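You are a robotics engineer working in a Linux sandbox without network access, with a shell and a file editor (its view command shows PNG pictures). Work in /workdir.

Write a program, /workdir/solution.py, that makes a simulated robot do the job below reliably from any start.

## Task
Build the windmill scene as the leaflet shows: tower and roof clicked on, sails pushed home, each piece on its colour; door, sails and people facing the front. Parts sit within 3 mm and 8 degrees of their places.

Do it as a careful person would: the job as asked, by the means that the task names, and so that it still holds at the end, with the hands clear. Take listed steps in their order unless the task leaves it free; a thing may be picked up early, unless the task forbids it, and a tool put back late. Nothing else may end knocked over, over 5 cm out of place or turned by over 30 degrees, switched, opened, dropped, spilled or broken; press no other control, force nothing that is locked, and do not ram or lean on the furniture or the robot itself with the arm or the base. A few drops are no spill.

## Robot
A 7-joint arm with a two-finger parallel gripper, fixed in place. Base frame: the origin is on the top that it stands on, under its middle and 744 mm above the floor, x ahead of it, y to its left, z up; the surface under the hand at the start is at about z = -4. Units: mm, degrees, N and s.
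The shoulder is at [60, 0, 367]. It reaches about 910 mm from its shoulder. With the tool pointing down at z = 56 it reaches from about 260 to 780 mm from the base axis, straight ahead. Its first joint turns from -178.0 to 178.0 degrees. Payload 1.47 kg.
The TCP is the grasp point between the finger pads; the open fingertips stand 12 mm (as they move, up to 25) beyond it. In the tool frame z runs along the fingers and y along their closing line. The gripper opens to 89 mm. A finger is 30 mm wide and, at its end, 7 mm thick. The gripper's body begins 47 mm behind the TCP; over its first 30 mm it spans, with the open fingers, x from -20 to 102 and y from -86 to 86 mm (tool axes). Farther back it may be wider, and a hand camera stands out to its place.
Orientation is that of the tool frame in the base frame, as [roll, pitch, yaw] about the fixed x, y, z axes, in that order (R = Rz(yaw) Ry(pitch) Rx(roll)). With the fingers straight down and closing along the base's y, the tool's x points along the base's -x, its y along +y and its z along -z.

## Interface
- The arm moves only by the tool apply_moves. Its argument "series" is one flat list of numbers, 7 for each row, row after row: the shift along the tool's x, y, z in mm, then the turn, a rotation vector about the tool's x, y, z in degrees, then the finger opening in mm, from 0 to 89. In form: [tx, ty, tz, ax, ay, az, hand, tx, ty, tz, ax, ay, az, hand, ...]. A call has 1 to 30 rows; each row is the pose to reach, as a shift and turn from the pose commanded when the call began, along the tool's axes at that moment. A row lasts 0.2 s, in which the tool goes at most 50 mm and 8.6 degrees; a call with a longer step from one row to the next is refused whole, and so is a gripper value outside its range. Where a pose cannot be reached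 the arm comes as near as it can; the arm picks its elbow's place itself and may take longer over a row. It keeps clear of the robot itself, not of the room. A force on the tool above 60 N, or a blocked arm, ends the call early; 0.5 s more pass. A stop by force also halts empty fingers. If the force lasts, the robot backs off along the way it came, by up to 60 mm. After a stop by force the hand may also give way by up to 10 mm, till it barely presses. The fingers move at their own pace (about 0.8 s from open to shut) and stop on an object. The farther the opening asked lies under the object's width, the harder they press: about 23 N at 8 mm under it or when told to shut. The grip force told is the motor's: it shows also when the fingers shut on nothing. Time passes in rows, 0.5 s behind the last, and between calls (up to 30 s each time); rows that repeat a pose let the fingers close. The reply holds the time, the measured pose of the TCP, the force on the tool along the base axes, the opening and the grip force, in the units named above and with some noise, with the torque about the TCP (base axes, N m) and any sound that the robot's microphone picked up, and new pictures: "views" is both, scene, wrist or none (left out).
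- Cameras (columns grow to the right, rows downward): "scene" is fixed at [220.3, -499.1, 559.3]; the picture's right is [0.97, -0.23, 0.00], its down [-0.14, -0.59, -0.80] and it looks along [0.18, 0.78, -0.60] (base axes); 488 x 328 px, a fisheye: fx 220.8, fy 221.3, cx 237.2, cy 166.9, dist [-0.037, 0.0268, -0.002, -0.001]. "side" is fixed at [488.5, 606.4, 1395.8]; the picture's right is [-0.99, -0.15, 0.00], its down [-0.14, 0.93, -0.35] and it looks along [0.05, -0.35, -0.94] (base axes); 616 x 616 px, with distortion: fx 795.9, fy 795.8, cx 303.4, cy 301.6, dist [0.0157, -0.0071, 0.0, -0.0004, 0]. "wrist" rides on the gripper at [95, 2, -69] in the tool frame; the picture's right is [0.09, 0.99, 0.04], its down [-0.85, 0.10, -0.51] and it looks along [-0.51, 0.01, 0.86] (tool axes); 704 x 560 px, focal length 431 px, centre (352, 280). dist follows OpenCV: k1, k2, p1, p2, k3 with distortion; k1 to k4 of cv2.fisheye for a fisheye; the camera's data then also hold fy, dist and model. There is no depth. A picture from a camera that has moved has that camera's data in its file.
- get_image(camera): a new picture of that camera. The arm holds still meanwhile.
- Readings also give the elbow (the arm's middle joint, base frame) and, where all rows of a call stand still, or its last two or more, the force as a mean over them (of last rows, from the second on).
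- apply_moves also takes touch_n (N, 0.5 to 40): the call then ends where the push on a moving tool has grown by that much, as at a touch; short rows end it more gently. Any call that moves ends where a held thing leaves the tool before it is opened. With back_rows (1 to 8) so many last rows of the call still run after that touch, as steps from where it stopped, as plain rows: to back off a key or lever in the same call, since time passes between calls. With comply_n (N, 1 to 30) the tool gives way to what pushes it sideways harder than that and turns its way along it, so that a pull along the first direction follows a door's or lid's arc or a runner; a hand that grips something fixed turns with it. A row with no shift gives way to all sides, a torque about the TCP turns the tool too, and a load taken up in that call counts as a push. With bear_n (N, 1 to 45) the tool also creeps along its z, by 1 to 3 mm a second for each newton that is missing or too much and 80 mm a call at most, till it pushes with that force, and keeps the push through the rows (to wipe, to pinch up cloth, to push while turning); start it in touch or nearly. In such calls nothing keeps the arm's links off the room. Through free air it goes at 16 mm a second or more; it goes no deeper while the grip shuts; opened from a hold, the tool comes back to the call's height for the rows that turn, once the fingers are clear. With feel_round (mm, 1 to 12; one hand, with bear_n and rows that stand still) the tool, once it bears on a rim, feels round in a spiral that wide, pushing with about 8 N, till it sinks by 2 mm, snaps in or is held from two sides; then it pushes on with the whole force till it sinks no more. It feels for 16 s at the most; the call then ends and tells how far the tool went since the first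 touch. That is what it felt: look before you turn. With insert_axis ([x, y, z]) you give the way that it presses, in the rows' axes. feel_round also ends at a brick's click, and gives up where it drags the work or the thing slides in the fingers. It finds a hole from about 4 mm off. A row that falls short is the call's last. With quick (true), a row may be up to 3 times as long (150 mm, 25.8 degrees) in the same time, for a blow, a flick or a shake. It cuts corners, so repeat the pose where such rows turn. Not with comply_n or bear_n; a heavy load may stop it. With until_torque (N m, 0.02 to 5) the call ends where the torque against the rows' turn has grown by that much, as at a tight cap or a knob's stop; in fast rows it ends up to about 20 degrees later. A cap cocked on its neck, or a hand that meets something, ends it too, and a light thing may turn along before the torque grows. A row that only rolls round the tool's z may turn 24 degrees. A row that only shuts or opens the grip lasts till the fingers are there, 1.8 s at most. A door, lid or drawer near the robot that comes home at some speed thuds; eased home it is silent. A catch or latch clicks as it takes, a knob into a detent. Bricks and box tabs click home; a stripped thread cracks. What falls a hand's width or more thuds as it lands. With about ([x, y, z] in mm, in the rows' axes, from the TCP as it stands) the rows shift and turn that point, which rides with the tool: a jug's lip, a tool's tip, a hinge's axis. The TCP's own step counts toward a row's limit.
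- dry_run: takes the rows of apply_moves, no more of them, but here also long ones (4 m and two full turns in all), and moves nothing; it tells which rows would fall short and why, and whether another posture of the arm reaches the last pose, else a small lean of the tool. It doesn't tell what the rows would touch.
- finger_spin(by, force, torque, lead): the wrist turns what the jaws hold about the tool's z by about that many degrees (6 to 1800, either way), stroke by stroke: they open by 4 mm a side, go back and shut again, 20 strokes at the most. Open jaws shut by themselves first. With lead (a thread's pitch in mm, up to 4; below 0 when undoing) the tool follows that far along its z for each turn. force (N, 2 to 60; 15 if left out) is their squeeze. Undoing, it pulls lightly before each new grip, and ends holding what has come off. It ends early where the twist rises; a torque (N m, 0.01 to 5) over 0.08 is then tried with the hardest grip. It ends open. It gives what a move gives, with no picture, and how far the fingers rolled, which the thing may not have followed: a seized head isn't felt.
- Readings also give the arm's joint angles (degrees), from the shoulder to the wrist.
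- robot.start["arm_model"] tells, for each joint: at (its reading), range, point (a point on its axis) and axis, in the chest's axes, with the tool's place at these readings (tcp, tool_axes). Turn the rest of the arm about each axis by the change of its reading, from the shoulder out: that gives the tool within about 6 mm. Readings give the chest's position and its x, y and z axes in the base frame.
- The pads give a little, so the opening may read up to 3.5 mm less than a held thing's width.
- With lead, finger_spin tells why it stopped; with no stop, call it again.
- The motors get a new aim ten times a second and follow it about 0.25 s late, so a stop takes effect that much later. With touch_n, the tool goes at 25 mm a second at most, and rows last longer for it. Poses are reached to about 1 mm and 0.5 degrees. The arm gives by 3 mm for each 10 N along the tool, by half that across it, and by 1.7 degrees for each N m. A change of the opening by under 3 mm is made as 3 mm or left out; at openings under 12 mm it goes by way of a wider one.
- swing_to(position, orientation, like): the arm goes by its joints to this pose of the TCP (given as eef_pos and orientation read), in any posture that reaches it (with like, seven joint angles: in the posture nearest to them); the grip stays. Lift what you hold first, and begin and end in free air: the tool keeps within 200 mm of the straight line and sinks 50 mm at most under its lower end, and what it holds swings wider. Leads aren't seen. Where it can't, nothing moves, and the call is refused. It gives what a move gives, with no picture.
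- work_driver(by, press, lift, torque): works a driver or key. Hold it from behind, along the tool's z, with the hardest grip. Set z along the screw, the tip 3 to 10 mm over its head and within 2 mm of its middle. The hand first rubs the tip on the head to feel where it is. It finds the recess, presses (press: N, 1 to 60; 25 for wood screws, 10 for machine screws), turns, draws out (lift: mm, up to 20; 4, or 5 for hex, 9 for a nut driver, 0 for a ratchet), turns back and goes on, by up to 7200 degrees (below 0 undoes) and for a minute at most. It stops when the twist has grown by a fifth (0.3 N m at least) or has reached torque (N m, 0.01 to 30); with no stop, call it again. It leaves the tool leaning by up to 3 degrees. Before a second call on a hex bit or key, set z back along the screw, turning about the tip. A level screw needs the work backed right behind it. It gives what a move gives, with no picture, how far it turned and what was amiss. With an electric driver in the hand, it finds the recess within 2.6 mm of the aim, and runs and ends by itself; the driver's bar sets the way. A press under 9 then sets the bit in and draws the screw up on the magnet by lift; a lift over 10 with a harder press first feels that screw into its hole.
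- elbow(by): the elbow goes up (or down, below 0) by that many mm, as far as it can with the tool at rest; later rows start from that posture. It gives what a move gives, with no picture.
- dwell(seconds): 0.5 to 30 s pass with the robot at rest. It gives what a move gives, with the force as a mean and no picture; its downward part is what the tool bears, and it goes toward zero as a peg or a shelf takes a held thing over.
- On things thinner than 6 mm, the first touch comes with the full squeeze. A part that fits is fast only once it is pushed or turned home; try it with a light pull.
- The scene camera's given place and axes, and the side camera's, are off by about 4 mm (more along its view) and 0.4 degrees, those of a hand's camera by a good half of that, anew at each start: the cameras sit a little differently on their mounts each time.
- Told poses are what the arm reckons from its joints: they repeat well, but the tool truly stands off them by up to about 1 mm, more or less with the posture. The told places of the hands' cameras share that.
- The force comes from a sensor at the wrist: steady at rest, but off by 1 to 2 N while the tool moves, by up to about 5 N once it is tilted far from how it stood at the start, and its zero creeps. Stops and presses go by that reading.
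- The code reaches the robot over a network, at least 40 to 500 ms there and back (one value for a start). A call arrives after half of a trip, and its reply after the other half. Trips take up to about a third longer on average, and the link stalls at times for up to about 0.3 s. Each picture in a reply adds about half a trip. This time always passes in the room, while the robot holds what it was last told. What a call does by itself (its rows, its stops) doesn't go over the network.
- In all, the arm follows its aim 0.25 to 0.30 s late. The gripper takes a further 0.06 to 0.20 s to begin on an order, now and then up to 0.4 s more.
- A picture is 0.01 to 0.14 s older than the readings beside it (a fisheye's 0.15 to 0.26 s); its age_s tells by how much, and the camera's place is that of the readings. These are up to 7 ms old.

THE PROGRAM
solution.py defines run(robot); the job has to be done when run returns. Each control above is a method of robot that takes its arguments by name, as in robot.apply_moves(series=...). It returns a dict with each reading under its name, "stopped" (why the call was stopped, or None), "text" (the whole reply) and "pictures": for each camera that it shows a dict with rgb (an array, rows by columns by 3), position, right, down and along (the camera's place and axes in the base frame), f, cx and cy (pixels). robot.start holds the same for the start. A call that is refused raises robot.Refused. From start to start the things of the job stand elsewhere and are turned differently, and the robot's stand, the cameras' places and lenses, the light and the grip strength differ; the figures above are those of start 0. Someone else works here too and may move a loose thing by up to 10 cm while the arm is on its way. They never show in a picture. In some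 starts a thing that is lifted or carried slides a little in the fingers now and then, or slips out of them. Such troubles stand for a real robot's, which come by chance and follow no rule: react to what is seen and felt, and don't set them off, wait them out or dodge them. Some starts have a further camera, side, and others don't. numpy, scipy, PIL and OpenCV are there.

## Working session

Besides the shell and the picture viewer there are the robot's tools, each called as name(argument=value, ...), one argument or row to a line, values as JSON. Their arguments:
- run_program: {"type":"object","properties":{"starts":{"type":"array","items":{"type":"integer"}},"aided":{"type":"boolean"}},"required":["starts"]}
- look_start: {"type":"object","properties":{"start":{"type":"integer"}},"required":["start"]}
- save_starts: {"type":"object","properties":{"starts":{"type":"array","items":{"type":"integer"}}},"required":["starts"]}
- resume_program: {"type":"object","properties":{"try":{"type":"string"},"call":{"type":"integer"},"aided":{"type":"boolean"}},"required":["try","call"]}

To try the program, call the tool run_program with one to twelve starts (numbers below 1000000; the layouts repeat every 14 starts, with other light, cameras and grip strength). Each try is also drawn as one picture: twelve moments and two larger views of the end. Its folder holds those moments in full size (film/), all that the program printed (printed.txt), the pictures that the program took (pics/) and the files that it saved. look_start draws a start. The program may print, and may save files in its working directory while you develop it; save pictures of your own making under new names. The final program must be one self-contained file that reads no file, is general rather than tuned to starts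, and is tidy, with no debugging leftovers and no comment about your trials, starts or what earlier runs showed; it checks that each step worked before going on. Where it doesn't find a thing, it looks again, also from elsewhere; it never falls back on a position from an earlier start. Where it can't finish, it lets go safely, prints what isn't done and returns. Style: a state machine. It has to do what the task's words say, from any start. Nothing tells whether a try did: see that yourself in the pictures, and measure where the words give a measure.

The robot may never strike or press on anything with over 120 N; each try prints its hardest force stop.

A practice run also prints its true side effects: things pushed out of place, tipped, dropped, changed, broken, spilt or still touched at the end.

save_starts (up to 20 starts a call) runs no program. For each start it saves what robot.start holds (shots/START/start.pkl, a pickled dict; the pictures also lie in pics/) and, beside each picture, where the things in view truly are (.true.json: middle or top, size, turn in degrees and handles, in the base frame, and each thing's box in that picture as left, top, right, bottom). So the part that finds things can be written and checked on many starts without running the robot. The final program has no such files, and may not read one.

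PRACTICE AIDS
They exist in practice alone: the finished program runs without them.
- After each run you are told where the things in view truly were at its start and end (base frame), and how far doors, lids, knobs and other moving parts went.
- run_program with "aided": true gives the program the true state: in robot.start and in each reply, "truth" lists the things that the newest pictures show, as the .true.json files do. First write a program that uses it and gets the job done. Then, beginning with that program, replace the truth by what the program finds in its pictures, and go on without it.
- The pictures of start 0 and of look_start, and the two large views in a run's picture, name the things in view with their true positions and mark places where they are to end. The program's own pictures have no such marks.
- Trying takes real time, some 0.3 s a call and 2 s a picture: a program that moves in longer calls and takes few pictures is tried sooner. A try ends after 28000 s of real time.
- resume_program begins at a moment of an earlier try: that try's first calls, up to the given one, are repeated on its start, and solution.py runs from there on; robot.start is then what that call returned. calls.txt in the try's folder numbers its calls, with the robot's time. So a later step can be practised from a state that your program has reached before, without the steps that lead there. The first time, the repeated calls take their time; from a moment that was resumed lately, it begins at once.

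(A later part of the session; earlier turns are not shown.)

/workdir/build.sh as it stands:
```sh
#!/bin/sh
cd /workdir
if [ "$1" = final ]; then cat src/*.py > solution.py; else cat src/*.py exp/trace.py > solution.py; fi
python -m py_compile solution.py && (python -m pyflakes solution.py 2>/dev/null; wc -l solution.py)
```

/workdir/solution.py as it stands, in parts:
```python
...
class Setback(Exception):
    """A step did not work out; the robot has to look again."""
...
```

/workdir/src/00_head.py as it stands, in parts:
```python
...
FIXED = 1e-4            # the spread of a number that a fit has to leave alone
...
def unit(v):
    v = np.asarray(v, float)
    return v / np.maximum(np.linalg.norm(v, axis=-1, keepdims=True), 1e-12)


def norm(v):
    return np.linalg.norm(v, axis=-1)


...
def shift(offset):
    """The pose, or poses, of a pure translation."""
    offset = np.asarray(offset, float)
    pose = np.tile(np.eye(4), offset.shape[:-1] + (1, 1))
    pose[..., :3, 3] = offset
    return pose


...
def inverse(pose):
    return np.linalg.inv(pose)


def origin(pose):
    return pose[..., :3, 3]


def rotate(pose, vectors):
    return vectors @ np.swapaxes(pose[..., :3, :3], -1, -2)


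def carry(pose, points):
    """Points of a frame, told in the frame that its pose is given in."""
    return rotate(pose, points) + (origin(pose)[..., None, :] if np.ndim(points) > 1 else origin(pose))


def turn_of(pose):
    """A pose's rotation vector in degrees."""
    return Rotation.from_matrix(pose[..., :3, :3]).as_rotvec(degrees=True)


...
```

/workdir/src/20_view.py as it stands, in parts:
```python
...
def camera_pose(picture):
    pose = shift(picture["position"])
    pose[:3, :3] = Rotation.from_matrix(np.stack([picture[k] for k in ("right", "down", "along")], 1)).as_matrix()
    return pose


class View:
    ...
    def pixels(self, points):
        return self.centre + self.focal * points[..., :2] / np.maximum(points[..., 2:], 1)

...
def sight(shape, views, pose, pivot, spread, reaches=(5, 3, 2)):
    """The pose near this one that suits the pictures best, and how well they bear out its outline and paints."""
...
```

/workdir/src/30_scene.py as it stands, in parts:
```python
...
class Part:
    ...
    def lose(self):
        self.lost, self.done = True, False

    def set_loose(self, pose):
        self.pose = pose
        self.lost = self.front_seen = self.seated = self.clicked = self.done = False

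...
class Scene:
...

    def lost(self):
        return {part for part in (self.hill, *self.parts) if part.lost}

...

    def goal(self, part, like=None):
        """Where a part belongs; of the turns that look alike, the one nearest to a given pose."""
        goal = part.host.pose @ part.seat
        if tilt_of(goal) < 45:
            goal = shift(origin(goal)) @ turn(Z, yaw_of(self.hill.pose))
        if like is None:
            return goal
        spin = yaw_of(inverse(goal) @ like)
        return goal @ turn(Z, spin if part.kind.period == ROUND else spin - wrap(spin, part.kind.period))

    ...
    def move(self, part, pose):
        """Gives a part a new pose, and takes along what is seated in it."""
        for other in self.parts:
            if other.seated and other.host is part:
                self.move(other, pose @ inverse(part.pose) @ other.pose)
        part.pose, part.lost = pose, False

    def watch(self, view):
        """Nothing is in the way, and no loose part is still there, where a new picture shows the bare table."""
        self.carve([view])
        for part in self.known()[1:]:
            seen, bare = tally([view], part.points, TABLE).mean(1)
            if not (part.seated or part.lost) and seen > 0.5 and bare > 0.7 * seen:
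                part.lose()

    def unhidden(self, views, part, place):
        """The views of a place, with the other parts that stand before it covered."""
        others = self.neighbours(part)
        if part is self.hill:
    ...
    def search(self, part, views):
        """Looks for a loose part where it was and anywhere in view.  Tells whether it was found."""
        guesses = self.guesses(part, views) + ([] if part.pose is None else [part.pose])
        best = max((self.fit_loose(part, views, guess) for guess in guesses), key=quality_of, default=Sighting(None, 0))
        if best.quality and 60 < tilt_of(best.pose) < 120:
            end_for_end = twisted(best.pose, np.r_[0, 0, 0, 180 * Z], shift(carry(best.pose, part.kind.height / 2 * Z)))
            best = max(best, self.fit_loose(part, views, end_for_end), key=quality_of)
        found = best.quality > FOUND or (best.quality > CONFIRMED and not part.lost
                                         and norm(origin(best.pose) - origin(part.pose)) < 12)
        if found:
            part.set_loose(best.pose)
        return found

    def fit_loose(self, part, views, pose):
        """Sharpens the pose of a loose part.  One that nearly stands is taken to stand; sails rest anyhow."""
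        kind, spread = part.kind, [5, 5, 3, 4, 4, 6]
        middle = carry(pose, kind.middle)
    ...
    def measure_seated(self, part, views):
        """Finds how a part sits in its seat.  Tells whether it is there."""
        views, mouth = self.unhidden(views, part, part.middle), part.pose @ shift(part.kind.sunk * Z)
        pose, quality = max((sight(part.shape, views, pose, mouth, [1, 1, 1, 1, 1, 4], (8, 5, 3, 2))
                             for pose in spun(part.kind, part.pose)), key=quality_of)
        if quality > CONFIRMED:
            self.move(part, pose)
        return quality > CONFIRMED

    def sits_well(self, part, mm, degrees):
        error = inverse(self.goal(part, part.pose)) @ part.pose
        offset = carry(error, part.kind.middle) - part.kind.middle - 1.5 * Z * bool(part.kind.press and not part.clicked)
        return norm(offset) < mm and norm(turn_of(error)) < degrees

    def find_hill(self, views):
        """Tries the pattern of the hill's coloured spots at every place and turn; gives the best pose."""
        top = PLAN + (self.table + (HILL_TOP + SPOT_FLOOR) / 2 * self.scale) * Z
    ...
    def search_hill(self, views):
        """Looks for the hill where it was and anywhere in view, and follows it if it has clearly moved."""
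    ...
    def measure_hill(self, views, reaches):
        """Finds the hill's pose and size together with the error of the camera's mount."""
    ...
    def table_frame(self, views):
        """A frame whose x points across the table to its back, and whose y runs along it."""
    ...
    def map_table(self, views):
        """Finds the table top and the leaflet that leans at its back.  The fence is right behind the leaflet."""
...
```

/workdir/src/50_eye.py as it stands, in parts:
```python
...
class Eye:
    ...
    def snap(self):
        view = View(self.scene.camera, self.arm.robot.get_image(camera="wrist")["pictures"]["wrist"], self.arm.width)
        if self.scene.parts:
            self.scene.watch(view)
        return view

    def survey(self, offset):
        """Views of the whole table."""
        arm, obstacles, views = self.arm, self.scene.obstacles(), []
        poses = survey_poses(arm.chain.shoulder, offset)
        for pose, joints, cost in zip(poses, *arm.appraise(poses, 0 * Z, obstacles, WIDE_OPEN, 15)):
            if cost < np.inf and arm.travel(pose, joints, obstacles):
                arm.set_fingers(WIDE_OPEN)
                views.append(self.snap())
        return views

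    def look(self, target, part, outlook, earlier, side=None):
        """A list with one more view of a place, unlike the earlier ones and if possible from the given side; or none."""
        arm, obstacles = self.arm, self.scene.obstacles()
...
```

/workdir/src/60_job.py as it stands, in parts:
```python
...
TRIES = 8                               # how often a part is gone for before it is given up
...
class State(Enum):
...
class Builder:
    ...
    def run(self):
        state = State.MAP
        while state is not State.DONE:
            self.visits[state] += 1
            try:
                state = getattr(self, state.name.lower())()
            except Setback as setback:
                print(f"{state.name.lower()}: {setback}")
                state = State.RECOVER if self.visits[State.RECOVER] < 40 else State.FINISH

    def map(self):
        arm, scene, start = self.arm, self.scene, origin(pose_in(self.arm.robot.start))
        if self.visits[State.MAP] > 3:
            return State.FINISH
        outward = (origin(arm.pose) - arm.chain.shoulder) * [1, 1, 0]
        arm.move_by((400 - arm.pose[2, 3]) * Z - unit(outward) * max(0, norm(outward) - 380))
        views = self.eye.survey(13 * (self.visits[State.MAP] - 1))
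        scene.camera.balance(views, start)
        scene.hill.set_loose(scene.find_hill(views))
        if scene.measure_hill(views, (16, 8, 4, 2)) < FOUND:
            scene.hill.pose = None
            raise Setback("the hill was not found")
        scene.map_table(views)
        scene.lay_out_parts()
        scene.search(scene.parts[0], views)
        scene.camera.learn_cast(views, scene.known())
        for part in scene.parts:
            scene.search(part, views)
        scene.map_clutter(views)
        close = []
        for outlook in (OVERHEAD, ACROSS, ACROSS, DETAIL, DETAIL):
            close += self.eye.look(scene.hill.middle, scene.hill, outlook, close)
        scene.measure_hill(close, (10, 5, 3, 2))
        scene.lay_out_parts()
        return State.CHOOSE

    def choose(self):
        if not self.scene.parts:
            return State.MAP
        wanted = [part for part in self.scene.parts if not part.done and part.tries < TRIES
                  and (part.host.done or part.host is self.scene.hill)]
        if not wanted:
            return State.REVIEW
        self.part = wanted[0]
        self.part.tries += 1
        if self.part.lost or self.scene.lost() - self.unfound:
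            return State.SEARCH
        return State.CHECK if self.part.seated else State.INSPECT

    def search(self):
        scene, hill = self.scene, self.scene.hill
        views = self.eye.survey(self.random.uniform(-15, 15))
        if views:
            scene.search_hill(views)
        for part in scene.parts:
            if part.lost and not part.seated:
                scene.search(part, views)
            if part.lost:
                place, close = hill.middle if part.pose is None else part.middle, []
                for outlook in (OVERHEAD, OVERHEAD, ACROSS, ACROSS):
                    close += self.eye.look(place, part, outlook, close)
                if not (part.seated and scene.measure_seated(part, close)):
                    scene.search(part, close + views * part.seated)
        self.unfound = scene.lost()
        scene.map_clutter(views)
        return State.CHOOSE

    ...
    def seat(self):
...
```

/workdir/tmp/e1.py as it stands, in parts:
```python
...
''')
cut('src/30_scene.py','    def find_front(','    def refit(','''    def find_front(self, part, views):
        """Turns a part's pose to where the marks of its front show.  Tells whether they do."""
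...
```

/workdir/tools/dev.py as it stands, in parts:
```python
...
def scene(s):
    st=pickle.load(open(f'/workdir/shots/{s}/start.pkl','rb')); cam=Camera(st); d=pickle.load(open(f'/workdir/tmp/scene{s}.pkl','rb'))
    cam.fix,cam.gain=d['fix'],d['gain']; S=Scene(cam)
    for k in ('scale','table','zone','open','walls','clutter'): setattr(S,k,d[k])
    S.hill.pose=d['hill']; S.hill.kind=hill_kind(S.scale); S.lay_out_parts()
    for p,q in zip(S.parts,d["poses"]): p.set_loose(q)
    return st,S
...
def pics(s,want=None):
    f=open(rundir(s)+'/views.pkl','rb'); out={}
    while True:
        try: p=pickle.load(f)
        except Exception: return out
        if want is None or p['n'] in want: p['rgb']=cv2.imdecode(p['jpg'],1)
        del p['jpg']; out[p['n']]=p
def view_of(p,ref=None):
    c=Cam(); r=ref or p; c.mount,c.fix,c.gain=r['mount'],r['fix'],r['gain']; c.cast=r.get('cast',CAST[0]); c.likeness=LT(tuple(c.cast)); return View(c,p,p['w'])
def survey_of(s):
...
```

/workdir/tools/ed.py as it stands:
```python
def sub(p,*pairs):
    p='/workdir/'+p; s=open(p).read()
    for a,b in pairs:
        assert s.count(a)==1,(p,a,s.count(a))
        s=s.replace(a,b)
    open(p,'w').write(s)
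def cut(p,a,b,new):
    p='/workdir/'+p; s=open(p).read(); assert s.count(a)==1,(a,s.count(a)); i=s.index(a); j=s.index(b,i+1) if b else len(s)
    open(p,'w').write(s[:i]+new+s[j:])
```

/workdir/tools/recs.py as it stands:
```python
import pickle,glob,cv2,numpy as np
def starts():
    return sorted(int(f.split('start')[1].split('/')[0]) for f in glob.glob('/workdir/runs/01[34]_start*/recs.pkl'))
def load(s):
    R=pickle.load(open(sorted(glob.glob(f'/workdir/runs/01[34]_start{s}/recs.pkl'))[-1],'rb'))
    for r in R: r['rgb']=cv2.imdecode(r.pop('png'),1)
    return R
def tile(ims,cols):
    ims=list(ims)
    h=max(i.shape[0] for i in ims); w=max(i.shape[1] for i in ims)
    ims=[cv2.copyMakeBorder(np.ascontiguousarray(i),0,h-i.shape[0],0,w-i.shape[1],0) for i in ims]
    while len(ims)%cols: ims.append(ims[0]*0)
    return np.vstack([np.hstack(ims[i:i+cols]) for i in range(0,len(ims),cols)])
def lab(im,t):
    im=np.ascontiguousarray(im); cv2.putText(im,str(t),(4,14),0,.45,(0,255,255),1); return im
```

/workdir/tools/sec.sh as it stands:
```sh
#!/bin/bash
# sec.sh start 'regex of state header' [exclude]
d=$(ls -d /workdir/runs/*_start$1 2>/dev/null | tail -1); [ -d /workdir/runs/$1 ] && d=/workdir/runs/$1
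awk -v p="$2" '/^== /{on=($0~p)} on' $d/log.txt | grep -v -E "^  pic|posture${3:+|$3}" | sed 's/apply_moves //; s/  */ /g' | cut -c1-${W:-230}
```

View /workdir/tmp/a.png

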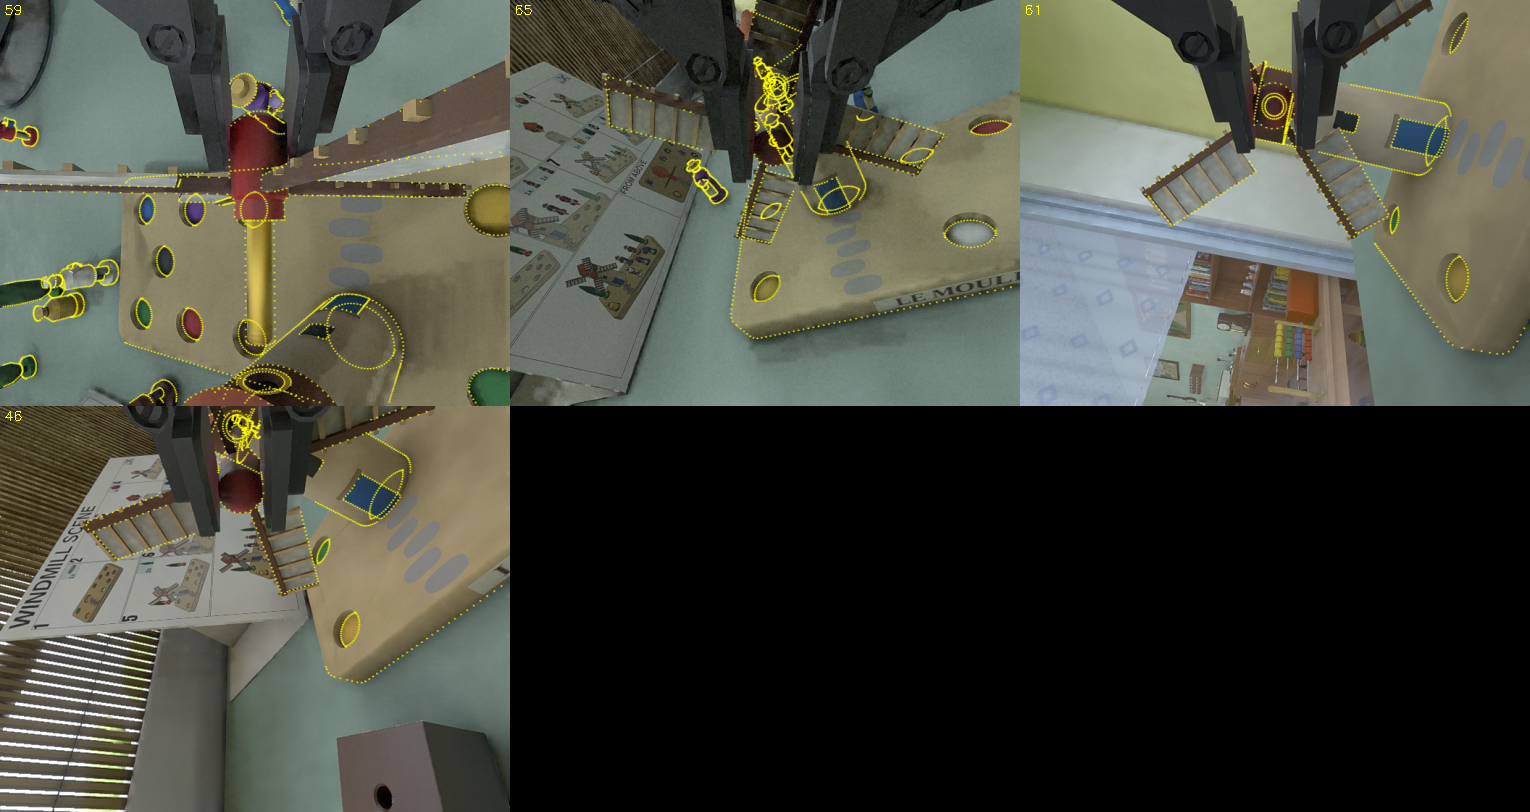

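```bash
cd /workdir && W=210 bash tools/sec.sh 84 'SEAT sails' | head -90
```

```text
== SEAT sails call 221 t 346 cpu 32
 measure_load sails 1 q 0.44 [-2.3 0.4 1.1] [-0. -0.9 0.4] ERR [-0.3 1.4 1.3] yaw 0.5 tilt 90.6/91
 refit hill 1 q 0.67 [-0.9 -0.5 0.9] [0. 0. 0.2] ERR [1. 2.3 4.4] yaw 0.8 tilt 0.0/0
 refit tower 0 q 0.00 [-0. 0. 0.] [0. 0. 0.] ERR [0.1 2.5 3.3] yaw 0.2 tilt 0.0/0
 refit roof 0 q 0.00 [ 0. -0. 0.] [ 0. 0. -0.] ERR [0.3 2.5 4.8] yaw 0.1 tilt 0.0/0
 227 [33. 0.4 14.8 0.4 -0.8 0.1 0. ] at [591.1, 212.7, 178.6] F [-0.69, 0.36, 0.02] w 20.5 
 off [-0.2 -0.3 0.6] [-0.1 0. -0.2]
 measure_load sails 1 q 0.45 [-0.1 -0.1 0. ] [ 0. -0. -0.2] ERR [-0.5 0.8 0.7] yaw -0.0 tilt 89.6/90
 refit hill 2 q 0.62 [ 0.1 0. -0.3] [0. 0. 0.] ERR [0.9 2.2 4.1] yaw 0.8 tilt 0.0/0
 refit tower 1 q 0.49 [-0. 0.2 -0.1] [ 0. 0. -0.] ERR [0.3 2.3 3. ] yaw 0.2 tilt 0.0/0
 refit roof 0 q 0.00 [0. 0. 0.] [ 0. 0. -0.] ERR [0.4 2.3 4.4] yaw 0.1 tilt 0.0/0
 229 [ 8.9 -0.3 5.2 -0.2 -0. -0.1 0. ] at [598.3, 205.9, 177.1] F [-0.73, 0.3, 0.23] w 20.5 
 off [-0.4 0.1 -0.5] [-0. -0.1 -0.2]
 230 [14. 0. 7.8 0. -0. 0. 0. ] at [602.9, 201.3, 176.9] F [-0.7, 0.9, -0.6] w 20.5 stopped in row 14: tou 
 231 [ 0. 0. 0. 0. -0. 0. 0.] at [602.5, 201.4, 177.4] F [-0.99, 0.77, -0.68] w 20.5 
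 232 [-1.6 -0.4 -0.2 0. -0. 0. 0. ] at [602.3, 202.3, 177.7] F [-0.6, 0.5, 0.0] w 20.5 
 233 [14. 0. 7.8 0. -0. 0. 0. ] at [603.8, 201.1, 176.6] F [-1.3, 0.7, -0.1] w 20.5 stopped in row 6: touc 
 234 [-0. 0. -0. 0. -0. 0. 0.] at [603.7, 201.1, 176.5] F [-0.88, 0.6, -0.09] w 20.5 
 235 [-1.5 -0.5 -0.3 0. -0. 0. 0. ] at [602.5, 202.0, 176.4] F [-0.5, 0.3, 0.5] w 20.5 
 236 [14. 0. 7.8 0. -0. 0. 0. ] at [604.2, 201.2, 175.8] F [-1.3, 0.2, 0.6] w 20.5 stopped in row 7: touc 
 237 [ 0. 0. 0. 0. -0. 0. 0.] at [604.2, 201.4, 175.9] F [-1.49, 0.47, 0.25] w 20.5 
 238 [-1.5 0.6 -0.4 0. -0. 0. 0. ] at [602.7, 201.3, 176.9] F [-0.6, 0.4, 0.4] w 20.5 
 239 [14. 0. 7.8 0. -0. 0. 0. ] at [603.9, 200.6, 176.1] F [-0.7, 0.6, 0.3] w 20.5 stopped in row 6: touc 
 240 [-8.2 -0. -4.6 0. -0. 0. 0. ] at [597.1, 206.7, 176.6] F [-0.7, 0.4, 0.3] w 20.5 
 241 [-6.3 0.3 -5.1 0. -0. 0. 0. ] at [592.2, 212.2, 177.7] F [-0.93, 0.41, 0.33] w 20.5 
 off [ 0.6 -0.7 -0. ] [ 0. -0.1 -0.1]
 measure_load sails 1 q 0.44 [-0. 0.1 -0. ] [0. 0.1 0. ] ERR [-0.4 1.1 0.7] yaw -0.1 tilt 89.5/89
 refit hill 1 q 0.52 [ 0.6 0.1 -0.4] [-0. 0. -0.1] ERR [0.6 1.7 3.8] yaw 0.7 tilt 0.0/0
 refit tower 1 q 0.50 [-0.2 -0.2 0. ] [0. 0. 0.1] ERR [0. 1.9 2.6] yaw 0.2 tilt 0.0/0
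 refit roof 0 q 0.00 [ 0. -0. 0.] [ 0. 0. -0.] ERR [0.2 1.9 4.1] yaw 0.1 tilt 0.0/0
 243 [8.5 0.3 5.3 0. 0.1 0. 0. ] at [598.4, 205.3, 177.5] F [-0.89, 0.65, 0.42] w 20.5 
 off [ 0. -0.1 0.2] [ 0.1 -0. -0.2]
 244 [14. 0. 7.8 0. 0. -0. 0. ] at [602.9, 201.0, 176.8] F [-0.9, 0.9, -0.3] w 20.5 stopped in row 13: tou 
 245 [-0. -0. 0. 0. -0. -0. 0.] at [602.9, 201.1, 176.8] F [-0.87, 0.6, 0.2] w 20.5 
 246 [-1.5 -0.2 -0.3 0. -0. -0. 0. ] at [601.7, 201.8, 176.8] F [-0.7, 0.4, 0.3] w 20.5 
 247 [14. 0. 7.8 0. -0. -0. 0. ] at [604.1, 200.0, 176.4] F [-0.8, 0.5, -0.1] w 20.5 stopped in row 8: touc 
 248 [ 0. -0. 0. 0. -0. -0. 0.] at [603.7, 200.4, 176.9] F [-1.07, 0.85, -0.53] w 20.5 
 249 [-1.6 -0.4 -0.2 0. -0. -0. 0. ] at [602.8, 201.1, 176.7] F [-0.7, 0.7, 0.3] w 20.5 
 250 [14. 0. 7.8 0. -0. -0. 0. ] at [613.9, 190.3, 176.0] F [-0.9, 0.5, 0.5] w 20.5 
 251 [14. 0. 7.8 0. -0. -0. 0. ] at [625.5, 178.6, 175.6] F [-1.0, 0.4, 0.4] w 20.5 
 252 [11.8 0. 6.6 0. -0. -0. 0. ] at [630.3, 173.9, 175.5] F [-1.1, 0.8, 0.7] w 20.5 stopped in row 14: tou 
 253 [ 0. 0. 0. 0. -0. -0. 0.] at [630.3, 173.9, 175.4] F [-1.07, 0.65, 0.56] w 20.5 
 254 [-1.2 0.4 -0.8 0. -0. -0. 0. ] at [629.0, 174.7, 176.2] F [-0.7, 0.4, -0.3] w 20.5 
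 255 [ 7.2 0. 4. 0. -0. -0. 0. ] at [629.9, 174.0, 175.9] F [-1.1, 1.0, 0.2] w 20.5 stopped in row 6: touc 
 256 [-0. -0. -0. 0. -0. -0. 0.] at [629.9, 174.0, 175.9] F [-1.15, 0.65, 0.43] w 20.5 
 257 [-0.1 -0.1 0.2 0. -0. -0. 0. ] at [629.9, 174.0, 175.9] F [-1.05, 0.44, 0.44] w 20.5 
 258 [-0.1 -0.1 0.2 0. -0. -0. 0. ] at [629.9, 174.0, 175.9] F [-1.02, 0.37, 0.44] w 20.5 
 259 [-0.1 -0.1 0.2 0. -0. -0. 0. ] at [629.9, 174.0, 175.9] F [-0.97, 0.38, 0.46] w 20.5 
 260 [-0.1 -0.1 0.2 0. -0. -0. 0. ] at [629.9, 174.0, 175.9] F [-0.99, 0.4, 0.42] w 20.5 
 261 [-0.1 -0.1 0.2 0. -0. -0. 0. ] at [630.1, 173.9, 175.1] F [-0.98, 0.55, 1.54] w 20.5 
 262 [ 0. 0. 0. 0. -0. -0. 33.1] at [630.1, 173.9, 175.1] F [-0.84, 0.37, 0.84] w 33.3 
 263 [-79.8 0.1 -43.6 -0.2 0.7 -0. 33.1] at [565.3, 236.9, 175.8] F [-0.8, 0.0, 0.5] w 33.3 
== SEAT sails call 661 t 969 cpu 76
 measure_load sails 1 q 0.27 [-0.1 -0.6 -0.3] [-0. -0.7 5.3] ERR [ 0.9 -0.7 11.4] yaw 0.4 tilt 90.8/79
 measure_load sails 1 q 0.30 [-1.5 0.5 -0.1] [-2.5 1.1 -6.7] ERR [1.1 0.4 0.4] yaw -2.1 tilt 82.9/79
 refit hill 1 q 0.78 [ 2.3 -0.9 0.4] [0. 0. 0.3] ERR [0.7 1.6 3.4] yaw -0.1 tilt 0.0/0
 refit tower 1 q 0.57 [-0.5 -0.2 -0.1] [0. 0. 0.] ERR [0.3 2. 2.2] yaw 0.2 tilt 0.0/0
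 refit roof 0 q 0.00 [0. 0. 0.] [0. 0. 0.] ERR [-65.6 75.8 140. ] yaw 176.9 tilt 0.0/0
 665 [29.2 2. 16.6 0.2 0. -0.3 0. ] at [569.7, 189.9, 176.6] F [-0.74, 0.58, 0.83] w 20.5 
 off [ 0.1 -0. 0.2] [ 0.1 -0.2 0.1]
 measure_load sails 1 q 0.28 [-1.7 -0.4 -0.1] [-0. -0.3 3.5] ERR [ 1.1 0.2 10.1] yaw 0.1 tilt 90.4/79
 measure_load sails 1 q 0.30 [ 1.5 -0.1 0.6] [-0.7 1.1 -2.2] ERR [ 3. -1.1 9.5] yaw -0.6 tilt 88.9/79
 refit hill 2 q 0.73 [0.2 0.2 0.2] [0. 0. 0.1] ERR [0.7 1.3 3.7] yaw -0.0 tilt 0.0/0
 refit tower 2 q 0.54 [ 0.1 -0.3 -0. ] [ 0. 0. -0.5] ERR [-0. 1.9 2.4] yaw -0.2 tilt 0.0/0
 refit roof 0 q 0.00 [-0. -0. 0.] [ 0. 0. -0.] ERR [-65.9 75.7 140.2] yaw 176.5 tilt 0.0/0
 667 [ 8.6 -0.6 4.7 -0.2 -0. 0.4 0. ] at [578.4, 184.3, 176.5] F [-0.96, 0.53, 0.98] w 20.5 
 off [ 0.4 -0.5 -0.1] [ 0.1 -0.2 0. ]
 668 [13.9 -0. 8. 0. 0. -0. 0. ] at [582.6, 181.4, 176.9] F [-1.5, 0.5, 1.1] w 20.5 stopped in row 12: tou 
 669 [ 0. 0. 0. -0. 0. -0. 0.] at [582.7, 181.4, 176.8] F [-1.23, 0.47, 1.06] w 20.5 
 670 [-1.2 0.5 -0.9 -0. 0. -0. 0. ] at [581.6, 181.2, 176.8] F [-0.9, 0.4, 1.0] w 20.5 
 671 [13.9 -0. 8. -0. 0. -0. 0. ] at [582.3, 181.0, 176.8] F [-1.2, 0.7, 0.9] w 20.5 stopped in row 4: touc 
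 672 [-0. -0. -0. -0. 0. -0. 0.] at [582.2, 181.0, 176.7] F [-1.15, 0.74, 1.01] w 20.5 
 673 [-1.3 -0.1 -0.8 -0. 0. -0. 0. ] at [581.4, 181.9, 176.5] F [-1.0, 0.5, 1.0] w 20.5 
 674 [13.9 -0. 8. -0. 0. -0. 0. ] at [582.3, 181.0, 176.3] F [-1.4, 0.8, 1.2] w 20.5 stopped in row 6: touc 
 675 [-0. 0. 0. -0. 0. -0. 0.] at [582.3, 181.0, 176.3] F [-1.16, 0.54, 1.1] w 20.5 
 676 [-1.2 0.3 -1. -0. 0. -0. 0. ] at [581.3, 182.1, 177.2] F [-0.9, 0.6, 1.1] w 20.5 
 677 [13.9 -0. 8. -0. 0. -0. 0. ] at [582.1, 180.5, 176.9] F [-1.2, 0.8, 1.0] w 20.5 stopped in row 5: touc 
 678 [-6.8 0. -3.9 0. 0. -0. 0. ] at [575.8, 185.2, 176.4] F [-0.8, 0.4, 0.9] w 20.5 
 679 [-7.2 -0.6 -3.5 0. 0. -0. 0. ] at [569.7, 190.5, 176.3] F [-0.9, 0.48, 1.0] w 20.5 
 off [-0.1 -0.1 -0.3] [ 0.1 -0.2 0.1]
 measure_load sails 1 q 0.28 [-1.5 -0.4 -0.1] [-0. -0.4 4.2] ERR [ 0.8 -0.5 9.9] yaw 0.6 tilt 90.5/79
 measure_load sails 1 q 0.29 [-1.2 -0.3 0.8] [-0.1 0.7 -2.1] ERR [ 2.6 -1.6 9.6] yaw 0.5 tilt 89.4/79
 refit hill 1 q 0.63 [0.1 0. 0.1] [ 0. 0. -0.] ERR [0.7 1.2 3.7] yaw -0.0 tilt 0.0/0
 refit tower 1 q 0.32 [-0. -0.1 0.1] [0. 0. 0.] ERR [-0.2 1.8 2.6] yaw -0.2 tilt 0.0/0
 refit roof 0 q 0.00 [ 0. -0. 0.] [0. 0. 0.] ERR [-66.1 75.6 140.3] yaw 176.5 tilt 0.0/0
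 681 [ 8.7 0.1 4.8 -0. -0. 0. 0. ] at [577.5, 184.3, 176.2] F [-0.97, 0.57, 0.97] w 20.5 
 off [-0.4 -0.5 -0.5] [ 0.1 -0.2 0.1]
 682 [13.9 -0. 8. -0. -0. -0. 0. ] at [582.7, 181.4, 176.6] F [-1.6, 0.7, 1.4] w 20.5 stopped in row 13: tou 
 683 [ 0. -0. 0. -0. -0. -0. 0.] at [582.8, 181.5, 176.6] F [-1.35, 0.44, 1.17] w 20.5 
 684 [-1.1 0.6 -1.1 -0. -0. -0. 0. ] at [580.8, 181.4, 177.4] F [-0.9, 0.4, 1.2] w 20.5 
```

```bash
cd /workdir && python - <<'E'
import sys; sys.path.insert(0,'tools')
from ed import *
sub('src/30_scene.py',
('''    def lost(self):
''','''    def guests(self, part):
        return [other for other in self.parts if other.seated and other.host is part]

    def lost(self):
'''),
('''        for other in self.parts:
            if other.seated and other.host is part:
                self.move(other, pose @ inverse(part.pose) @ other.pose)
''','''        for guest in self.guests(part):
            self.move(guest, pose @ inverse(part.pose) @ guest.pose)
'''),
('''        if found:
            part.set_loose(best.pose)
        return found
''','''        if found:
            clicked = part.clicked
            part.set_loose(best.pose)
            if self.can_take(part) and self.sits_well(part, 10, 360):
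                part.seated, part.clicked = True, clicked
        return found
'''),
('''        """Looks for a loose part where it was and anywhere in view.  Tells whether it was found."""''',
 '''        """Looks for a part where it was and anywhere in view.  Tells whether it was found."""'''),
('''    def goal(self, part, like=None):
''','''    def can_take(self, part):
        """Whether the part's seat is ready for it."""
        return part.host is self.hill or part.host.clicked

    def goal(self, part, like=None):
'''),
('''        """Finds how a part sits in its seat.  Tells whether it is there."""
        views, mouth = self.unhidden(views, part, part.middle), part.pose @ shift(part.kind.sunk * Z)
        pose, quality = max((sight(part.shape, views, pose, mouth, [1, 1, 1, 1, 1, 4], (8, 5, 3, 2))
''','''        """Finds how a part sits in its seat, and tells whether it is there.  What it bears hides how it is turned."""
        views, mouth = self.unhidden(views, part, part.middle), part.pose @ shift(part.kind.sunk * Z)
        spread = [1, 1, 1, FIXED, FIXED, FIXED] if self.guests(part) else [1, 1, 1, 1, 1, 4]
        pose, quality = max((sight(part.shape, views, pose, mouth, spread, (8, 5, 3, 2))
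'''),
('''    def sits_well(self, part, mm, degrees):
        error = inverse(self.goal(part, part.pose)) @ part.pose
        offset = carry(error, part.kind.middle) - part.kind.middle - 1.5 * Z * bool(part.kind.press and not part.clicked)
        return norm(offset) < mm and norm(turn_of(error)) < degrees
''','''    def sits_well(self, part, mm, degrees):
        """Whether a part is so near its place.  It can't be in too deep, and may stand proud till it is pressed home."""
        error = inverse(self.goal(part, part.pose)) @ part.pose
        offset = carry(error, part.kind.middle) - part.kind.middle
        offset[2] = max(offset[2] - (1.5 if part.kind.press and not part.clicked else 0), offset[2] / 4)
        return norm(offset) < mm and norm(turn_of(error)) < degrees
'''))
E
grep -n "host.done" src/*.py; sed -n 60,120p src/00_head.py; cat exp/trace.py
```

```text
src/60_job.py:78:                  and (part.host.done or part.host is self.scene.hill)]
    return pose[..., :3, 3]


def rotate(pose, vectors):
    return vectors @ np.swapaxes(pose[..., :3, :3], -1, -2)


def carry(pose, points):
    """Points of a frame, told in the frame that its pose is given in."""
    return rotate(pose, points) + (origin(pose)[..., None, :] if np.ndim(points) > 1 else origin(pose))


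def turn_of(pose):
    """A pose's rotation vector in degrees."""
    return Rotation.from_matrix(pose[..., :3, :3]).as_rotvec(degrees=True)


def angle_between(a, b):
    return np.degrees(np.arccos(np.clip(dot(unit(a), unit(b)), -1, 1)))


def bearing(v):
    return np.degrees(np.arctan2(v[..., 1], v[..., 0]))


def heading(degrees):
    a = np.radians(degrees)
    return np.stack([np.cos(a), np.sin(a), 0 * a], -1)


def wrap(degrees, period=360):
    return (degrees + period / 2) % period - period / 2


def swivel(a, b):
    """The shortest rotation that takes direction a to direction b."""
    return turn(unit(np.cross(a, b)), angle_between(a, b))


def twisted(pose, twist, pivot):
    """The pose turned by twist[3:] and shifted by twist[:3], both in the frame of the pivot."""
    return pivot @ shift(twist[..., :3]) @ turn(twist[..., 3:]) @ inverse(pivot) @ pose


def tilt_of(pose):
    return angle_between(rotate(pose, Z), Z)


def yaw_of(pose):
    return bearing(rotate(pose, X))


def upright(pose):
    return shift(origin(pose)) @ turn(Z, yaw_of(pose))


def lattice(*spans):
    """All points of a grid; each span is (from, to, step)."""
    axes = [np.linspace(a, b, 1 + int(np.ceil((b - a) / step))) for a, b, step in spans]
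    return np.stack(np.meshgrid(*axes, indexing="ij"), -1).reshape(-1, len(spans))


# ---------------------------------------------------------------- development trace (not part of the final program)
import sys, time, pickle, os, traceback
def run(robot):
    sys.stdout=open('log.txt','w',buffering=1); t0=time.time(); cv2.setNumThreads(1)
    np.set_printoptions(suppress=True,precision=1,linewidth=220)
    G=globals(); T={}; N=[0,0]; vf=open('views.pkl','wb')
    def note(r):
        for t in r.get('truth') or []:
            if 'centre' in t and any(w in t['name'] for w in ('figure','mill ','sail c','clay','hill')):
                if 'cypress' in t['name']:
                    T['cyp']=[u for u in r['truth'] if 'cypress' in u['name']]
                else: T[t['name']]=[t]
    def truth(part,pose):
        key={'sails':'sail c'}.get(part.name,part.name.replace('left ','').replace('right ',''))
        c=[t for l in T.values() for t in l if key in t['name']]
        if not c or pose is None: return ''
        h=part.kind.hull; mid=carry(pose,(h.max(0)+h.min(0))/2); t=min(c,key=lambda t:norm(mid-t['centre']))
        return ' ERR %s yaw %.1f tilt %.1f/%s'%(mid-t['centre'],wrap(yaw_of(pose)-t['yaw'],part.kind.period) if part.kind.period>15 else 0,tilt_of(pose),t['tilt'])
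    class Proxy:
        Refused=robot.Refused; start=robot.start
        def __getattr__(s,name):
            def call(**k):
                try: r=getattr(robot,name)(**k); N[0]+=1
                except robot.Refused as e: print('    REFUSED',N[0],name,e,B.arm.joints,{a:np.round(b,1).tolist() for a,b in k.items() if a!='series'}); raise
                if name=='get_image':
                    note(r); p=dict(r['pictures']['wrist']); p['jpg']=cv2.imencode('.png',p.pop('rgb'),[cv2.IMWRITE_PNG_COMPRESSION,1])[1]; S=B.scene
                    p.update(n=N[1],w=B.arm.width,truth=r.get('truth'),fix=S.camera.fix,gain=S.camera.gain,cast=S.camera.cast,mount=S.camera.mount,scale=S.scale,table=S.table,part=B.part and B.part.name,
                             load=B.arm.load and B.arm.load.pose,poses={q.name:(q.pose,q.seated) for q in S.known()})
                    pickle.dump(p,vf); vf.flush(); print('  pic',N[1],'call',N[0],np.array(p['position']),'az %.0f el %.0f'%(bearing(-np.array(p['along'])),angle_between(np.array(p['along']),Z)-90)); N[1]+=1
                elif r['stopped'] or r.get('heard') or 'touch_n' in k or (name=='apply_moves' and cur[0] in VERBOSE):
                    print('   ',N[0],name,np.array(k.get('series',[0]*7)[-7:]),'at',r['eef_pos'],'F',r.get('mean force',r['contact_force']),'w',r['grip_width'],(r['stopped'] or '').replace('the force on the tool changed by as much as was asked','touch')[:22 if 'as was asked' in str(r['stopped']) else 200],r.get('heard') or '',*(['FEEL',r['text'].split('chest axes')[1][55:].replace('\n',' '),r['text'].split('time_s')[0]] if 'feel_round' in k else []))
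                if name=='swing_to' and abs(np.subtract(r['joint angles'],k['like'])).max()>12: print('    posture',np.array(r['joint angles']),np.array(k['like']))
                return r
            return call
    VERBOSE=('seat','press','trim'); cur=['']
    def wrapf(owner,name,after):
        f=getattr(owner,name) if owner else G[name]
        def g(*a,**k):
            r=f(*a,**k); after(r,*a); return r
        if owner: setattr(owner,name,g)
        else: G[name]=g
    def d(a,b):
        e=inverse(a)@b; return '%s %s'%(origin(e),turn_of(e))
    def a_sight(r,shape,views,pose,pivot,*rest):
        who=sys._getframe(2).f_code.co_name
        p=[q for q in (B.part,B.scene.hill,*B.scene.parts) if q and shape in (q.kind.shape,q.kind.seated)][0]
        if who not in ('fit_loose','<genexpr>'): print('  ',who,p.name,len(views),'q %.2f'%r.quality,d(pivot,r.pose@inverse(pose)@pivot),truth(p,r.pose))
        else: Q.append(round(float(r.quality),2))
    Q=[]
    def a_search(r,S,p,views):
        print('   search',p.name,len(views),r,sorted(Q)[::-1][:4],p.pose is not None and p.middle,truth(p,p.pose)); Q.clear()
    wrapf(Scene,'measure_seated',lambda r,S,p,v:(print('   measure_seated',p.name,len(v),r,max(Q or [0]),truth(p,p.pose)),Q.clear()))
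    wrapf(None,'sight',a_sight); wrapf(Scene,'search',a_search)
    wrapf(Scene,'measure_hill',lambda r,S,*a:print('   hill %.2f scale %.3f'%(r,S.scale),origin(S.hill.pose),'%.1f'%yaw_of(S.hill.pose),'fix',d(np.eye(4),S.camera.fix)))
    wrapf(Scene,'sits_well',lambda r,S,p,*a:print('   SITS',p.name,r,d(S.goal(p,p.pose)@shift(p.kind.middle),p.pose@shift(p.kind.middle))))
    def a_grip(r,arm,S,p,*a):
        if r.pose is None: print('   grip none'); return
        pit=np.arcsin(-r.pose[2,0]); tip=carry(r.pose,fingertip(p.kind.width)*Z); x=unit(r.pose[:3,0]*[1,1,0]); aside=-(tip@x)/np.cos(pit)
        print('   grip cost %.1f pitch %.0f aside %.0f h %.0f spin %.0f'%(r.cost,np.degrees(pit),aside,(tip[2]-aside*np.sin(pit))/S.scale,bearing(x)),r.joints)
    wrapf(Arm,'reach',lambda r,arm,*a:cur[0]=='seat' and print('      off',origin(arm.pose)-origin(arm.aim),turn_of(arm.pose@inverse(arm.aim))))
    wrapf(None,'choose_grip',a_grip)
    wrapf(Arm,'set_fingers',lambda r,arm,o:o==0 and print('   gripped',arm.width,arm.squeeze,'of %.1f'%B.part.kind.width))
    def a_travel(r,arm,goal,joints,obs):
        if r: return
        N.append(0); print('   no route',len(N)-2,arm.joints,joints)
        if len(N)<40: pickle.dump(dict(a=arm.joints,b=joints,load=arm.load and tuple(arm.load),w=arm.width,points=obs.points.reshape(-1,3),table=obs.table,start={k:v for k,v in robot.start.items() if k!='pictures'}),open('route%d.pkl'%(len(N)-2),'wb'))
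    wrapf(Arm,'travel',a_travel)
    wrapf(Part,'lose',lambda r,p:print('   LOST',p.name,sys._getframe(2).f_code.co_name))
    for st in State:
        n=st.name.lower()
        if hasattr(Builder,n):
            def g(s,f=getattr(Builder,n),n=n):
                cur[0]=n
                if n=='choose' and (time.time()-t0>2400 or s.visits[State.RECOVER]>9 or os.path.exists('/workdir/tmp/stop')): print('GIVEUP'); return State.FINISH
                if s.visits[State.RECOVER]>14 and n!='finish': return State.FINISH
                if n!='choose': print('==',n.upper(),s.part and s.part.name,'call',N[0],'t %.0f cpu %.0f'%(time.time()-t0,time.process_time()))
                try: return f(s)
                except Setback as e: print('SETBACK',end=' '); raise
            setattr(Builder,n,g)
    note(robot.start); B=Builder(Proxy())
    try: B.run()
    except Exception: print('CRASH',traceback.format_exc())
    print('END calls',N[:2],'t %.0f cpu %.0f'%(time.time()-t0,time.process_time()))
```

```bash
cd /workdir && python - <<'E'
import sys; sys.path.insert(0,'tools')
from ed import *
sub('src/30_scene.py',('part.host is self.hill or part.host.clicked','part.host is self.hill or part.host.done'))
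sub('src/60_job.py',
('''        wanted = [part for part in self.scene.parts if not part.done and part.tries < TRIES
                  and (part.host.done or part.host is self.scene.hill)]
''','''        wanted = [part for part in self.scene.parts if not part.done and part.tries < TRIES and self.scene.can_take(part)]
'''),
('''            part.lose()
            return State.CHOOSE
        part.front_seen =''','''            part.lose()
            return State.CHOOSE
        if part.seated:
            return State.CHECK
        part.front_seen ='''),
('''            except Setback as setback:
                print(f"{state.name''','''            except (Setback, self.arm.robot.Refused) as setback:
                print(f"{state.name'''),
('''        if views:
            scene.search_hill(views)
''','''        scene.search_hill(views)
'''),
('scene.measure_hill(close, (10','scene.measure_hill(close or views, (10'))
sub('src/50_eye.py',('''                views.append(self.snap())
        return views
''','''                views.append(self.snap())
        if not views:
            raise Setback("the arm finds no way over the table")
        return views
'''))
E
./build.sh; python -m pyflakes solution.py 2>/dev/null | head; awk 'length>120' src/*.py | wc -l; awk 'length>128' src/*.py | wc -l; ls tools shots | head -80; sed -n 1,80p tools/dev.py
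```

```text
2125 solution.py
18
2
shots:
0
1
10
1000
1001
11
12
13
14
15
16
17
18
19
2
20
21
22
23
24
25
26
27
28
29
3
30
31
4
5
6
7
8
9

tools:
baremap.py
cnt.sh
colplot.py
colsamp.py
crops.py
dev.py
ed.py
fitdims.py
lst.py
mont.py
moved.py
multi.py
ortho.py
recs.py
route.py
route2.py
sec.sh
show.py
showfit.py
stat.py
sum.sh
t1.py
t10.py
t11.py
t12.py
t13.py
t14.py
t15.py
t16.py
t17.py
t18.py
t19.py
t2.py
t20.py
t21.py
t22.py
t23.py
t24.py
t25.py
t26.py
t27.py
t28.py
t29.py
import sys,time,pickle,glob,os
sys.path.insert(0,'/workdir/tools')
from recs import *
for _f in sorted(glob.glob('/workdir/src/*.py')): exec(compile(open(_f).read(),_f,'exec'))
np.set_printoptions(suppress=True,precision=2,linewidth=200)
def overlay(v,shape,frame,half=None,size=256,draw=True):
    idx,l,r=shape.outline_seen(origin(inverse(frame))); px=v.pixels(carry(frame,shape.edges.middle[idx]))
    c=(px.max(0)+px.min(0))/2; h=half or (px.max(0)-px.min(0)).max()/2+8; k=size/(2*h)
    A=np.array([[k,0,-k*(c[0]-h)],[0,k,-k*(c[1]-h)]])
    im=cv2.warpAffine((255*np.clip((v.rgb*v.camera.gain)[:,:,::-1]/255,0,1)**.7).astype(np.uint8),A,(size,size),flags=cv2.INTER_CUBIC)
    if draw:
        for p in (px@A[:,:2].T+A[:,2])[v.shows(carry(frame,shape.edges.middle[idx]))]: cv2.circle(im,(int(p[0]*8),int(p[1]*8)),4,(0,255,255),-1,cv2.LINE_AA,3)
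    return np.ascontiguousarray(im[::-1,::-1])
def truths(R):
    T=[]
    for r in R:
        for t in r['truth'] or []:
            if 'centre' not in t: continue
            same=[i for i,u in enumerate(T) if u['name']==t['name'] and (norm(np.subtract(u['centre'],t['centre']))<22 or any(w in t['name'] for w in ('figure','mill ','sail c','sack','well','hill')))]
            if same: T[same[0]]=t
            else: T.append(t)
    return T
def kind_of(name):
    for k in ('hill','tower','roof','cypress','sack','well','miller','shepherd','drummer','lavender seller','water carrier'):
        if k in name and any(w in name for w in('figure','mill ','clay','plaster')): return k
    if name=='sail cross': return 'sails'
import functools
LT=functools.lru_cache(4)(lambda c:likeness_table(np.array(c))); CAST=[np.zeros(3)]
class Cam(Camera):
    def __init__(s): pass
def shapes():
    SH={'hill':Shape(hill_skins()),'tower':Shape(tower_skins()),'roof':Shape(roof_skins()),'sails':Shape(sails_skins()),'cypress':Shape(cypress_skins()),'sack':Shape(sack_skins()),'well':Shape(well_skins())}
    SH.update({k:Shape(figure_skins(*v)) for k,v in FIGURES.items()}); return SH
def scene(s):
    st=pickle.load(open(f'/workdir/shots/{s}/start.pkl','rb')); cam=Camera(st); d=pickle.load(open(f'/workdir/tmp/scene{s}.pkl','rb'))
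    cam.fix,cam.gain=d['fix'],d['gain']; S=Scene(cam)
    for k in ('scale','table','zone','open','walls','clutter'): setattr(S,k,d[k])
    S.hill.pose=d['hill']; S.hill.kind=hill_kind(S.scale); S.lay_out_parts()
    for p,q in zip(S.parts,d["poses"]): p.set_loose(q)
    return st,S
def truth_of(p,T):
    return min([t for t in T if kind_of(t['name'])==p.name.replace('left ','').replace('right ','')],key=lambda t:norm((p.middle-t['centre'])[:2]))
def rundir(s): return s if '_' in str(s) and os.path.isdir(str(s)) else os.path.dirname(sorted(glob.glob(f'/workdir/runs/{s}/views.pkl' if '_' in str(s) else f'/workdir/runs/*_start{s}/views.pkl'))[-1])
def pics(s,want=None):
    f=open(rundir(s)+'/views.pkl','rb'); out={}
    while True:
        try: p=pickle.load(f)
        except Exception: return out
        if want is None or p['n'] in want: p['rgb']=cv2.imdecode(p['jpg'],1)
        del p['jpg']; out[p['n']]=p
def view_of(p,ref=None):
    c=Cam(); r=ref or p; c.mount,c.fix,c.gain=r['mount'],r['fix'],r['gain']; c.cast=r.get('cast',CAST[0]); c.likeness=LT(tuple(c.cast)); return View(c,p,p['w'])
def survey_of(s):
    log=open(rundir(s)+'/log.txt').read().split('   hill ')[0]; n=log.count('  pic ')
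    P=pics(s,range(n+7)); ref=P[n]; V=[view_of(P[i],ref) for i in range(n)]; c=V[0].camera
    S=Scene(c); S.scale,S.table=ref['scale'],ref['table']; S.hill.kind=hill_kind(S.scale); S.hill.set_loose(ref['poses']['hill'][0]); S.lay_out_parts()
    for v in V: v.camera=c
    for p in S.parts:
        if p.name in ref['poses']: p.set_loose(ref['poses'][p.name][0])
    if not os.environ.get('NOCAST'): c.learn_cast(V,S.known()[:2]); CAST[0]=c.cast
    return P,V,S
def plan_image(S,V,extra=None):
    g=PLAN+S.table*Z; acc=np.zeros(PLAN.shape); cnt=np.zeros(PLAN.shape[:2])
    for v in V:
        q=carry(inverse(v.pose),g); ok=v.shows(q); acc[ok]+=v.rgb.reshape(-1,3)[v.index(q[ok])]*v.camera.gain; cnt+=ok
    im=(255*np.clip(acc/np.maximum(cnt,1)[...,None]/255,0,1)**.7)[...,::-1].astype(np.uint8)
    pts=S.points() if extra is None else extra; pts=pts[np.argsort(pts[:,2])]
    im[cell_at(pts)]=cv2.applyColorMap(np.uint8(np.clip(pts[:,2]/1.6,0,255))[:,None],cv2.COLORMAP_JET)[:,0]
    return np.ascontiguousarray(im[::-1,::-1])
def sections(s,pat):
    import re; out=[]
    for sec in open(rundir(s)+'/log.txt').read().split('\n== ')[1:]:
        if re.match(pat,sec): out.append((sec.split(' call')[0],[int(x) for x in re.findall(r'  pic (\d+)',sec)]))
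    return out
def set_from(S,p):
    for q in (S.hill,*S.parts):
        if q.name in p['poses']: q.set_loose(p['poses'][q.name][0]); q.seated=p['poses'][q.name][1]
        else: q.pose=None
def err(part,pose,T):
    h=part.kind.hull; mid=carry(pose,(h.max(0)+h.min(0))/2); c=[t for t in T or [] if kind_of(t['name'])==part.name.replace('left ','').replace('right ','')]
```

```bash
cd /workdir/tools && cat > t31.py <<'E'
from dev import *
ims=[]
for s in sys.argv[1:]:
    P,V,S=survey_of(s); S.map_table(V)
    frame=S.table_frame(V); w=carry(inverse(frame),S.walls-S.table*Z)
    # the face lattice comes first
    foot=w[0,0]+8; n=np.argmax(abs(w[:,0]-(w[0,0]+w[:,2]/np.sqrt(3)))>1); first,last=w[0,1],w[n-1,1]
    u,v=np.meshgrid(np.linspace(last,first,640),np.linspace(330,0,440))
    g=np.stack([foot+v*0.5,u,v*np.sqrt(3)/2],-1); g=carry(frame,g.reshape(-1,3))+S.table*Z
    P=pics(s,[]); best=[]
    for n,p in P.items():
        c=camera_pose(p); q=carry(inverse(c),g[::211]); px=np.array([352,280])+431*q[:,:2]/np.maximum(q[:,2:],1)
        ok=(px>0).all(1)&(px<[704,560]).all(1)&(q[:,2]>0)
        nrm=rotate(frame,np.array([-np.sqrt(3)/2,0,.5])); cos=np.maximum(unit(origin(c)-g[::211])@nrm,0)
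        best.append(((ok*np.sqrt(cos)/q[:,2].clip(1)).mean()*ok.mean()*(p['w']>80),n))
    n=max(best)[1]; p=pics(s,[n])[n]; vw=view_of(p); px=np.float32(vw.pixels(carry(inverse(vw.pose),g))).reshape(440,640,2)
    im=cv2.remap(p['rgb'],px,None,cv2.INTER_CUBIC)[...,::-1].astype(float); im=np.uint8(np.clip(im*230/np.percentile(im,85),0,255))
    im=np.ascontiguousarray(im); cv2.putText(im,str(s),(5,20),0,.7,(0,0,255),2); ims.append(im)
while len(ims)%3: ims.append(0*ims[0])
cv2.imwrite('/workdir/tmp/a.png',np.vstack([np.hstack(ims[i:i+3]) for i in range(0,len(ims),3)]))
E
time python t31.py 66 67 68 69 73 74 75 76 77
```

```text
real	0m18.335s
user	0m23.753s
sys	0m0.796s
```

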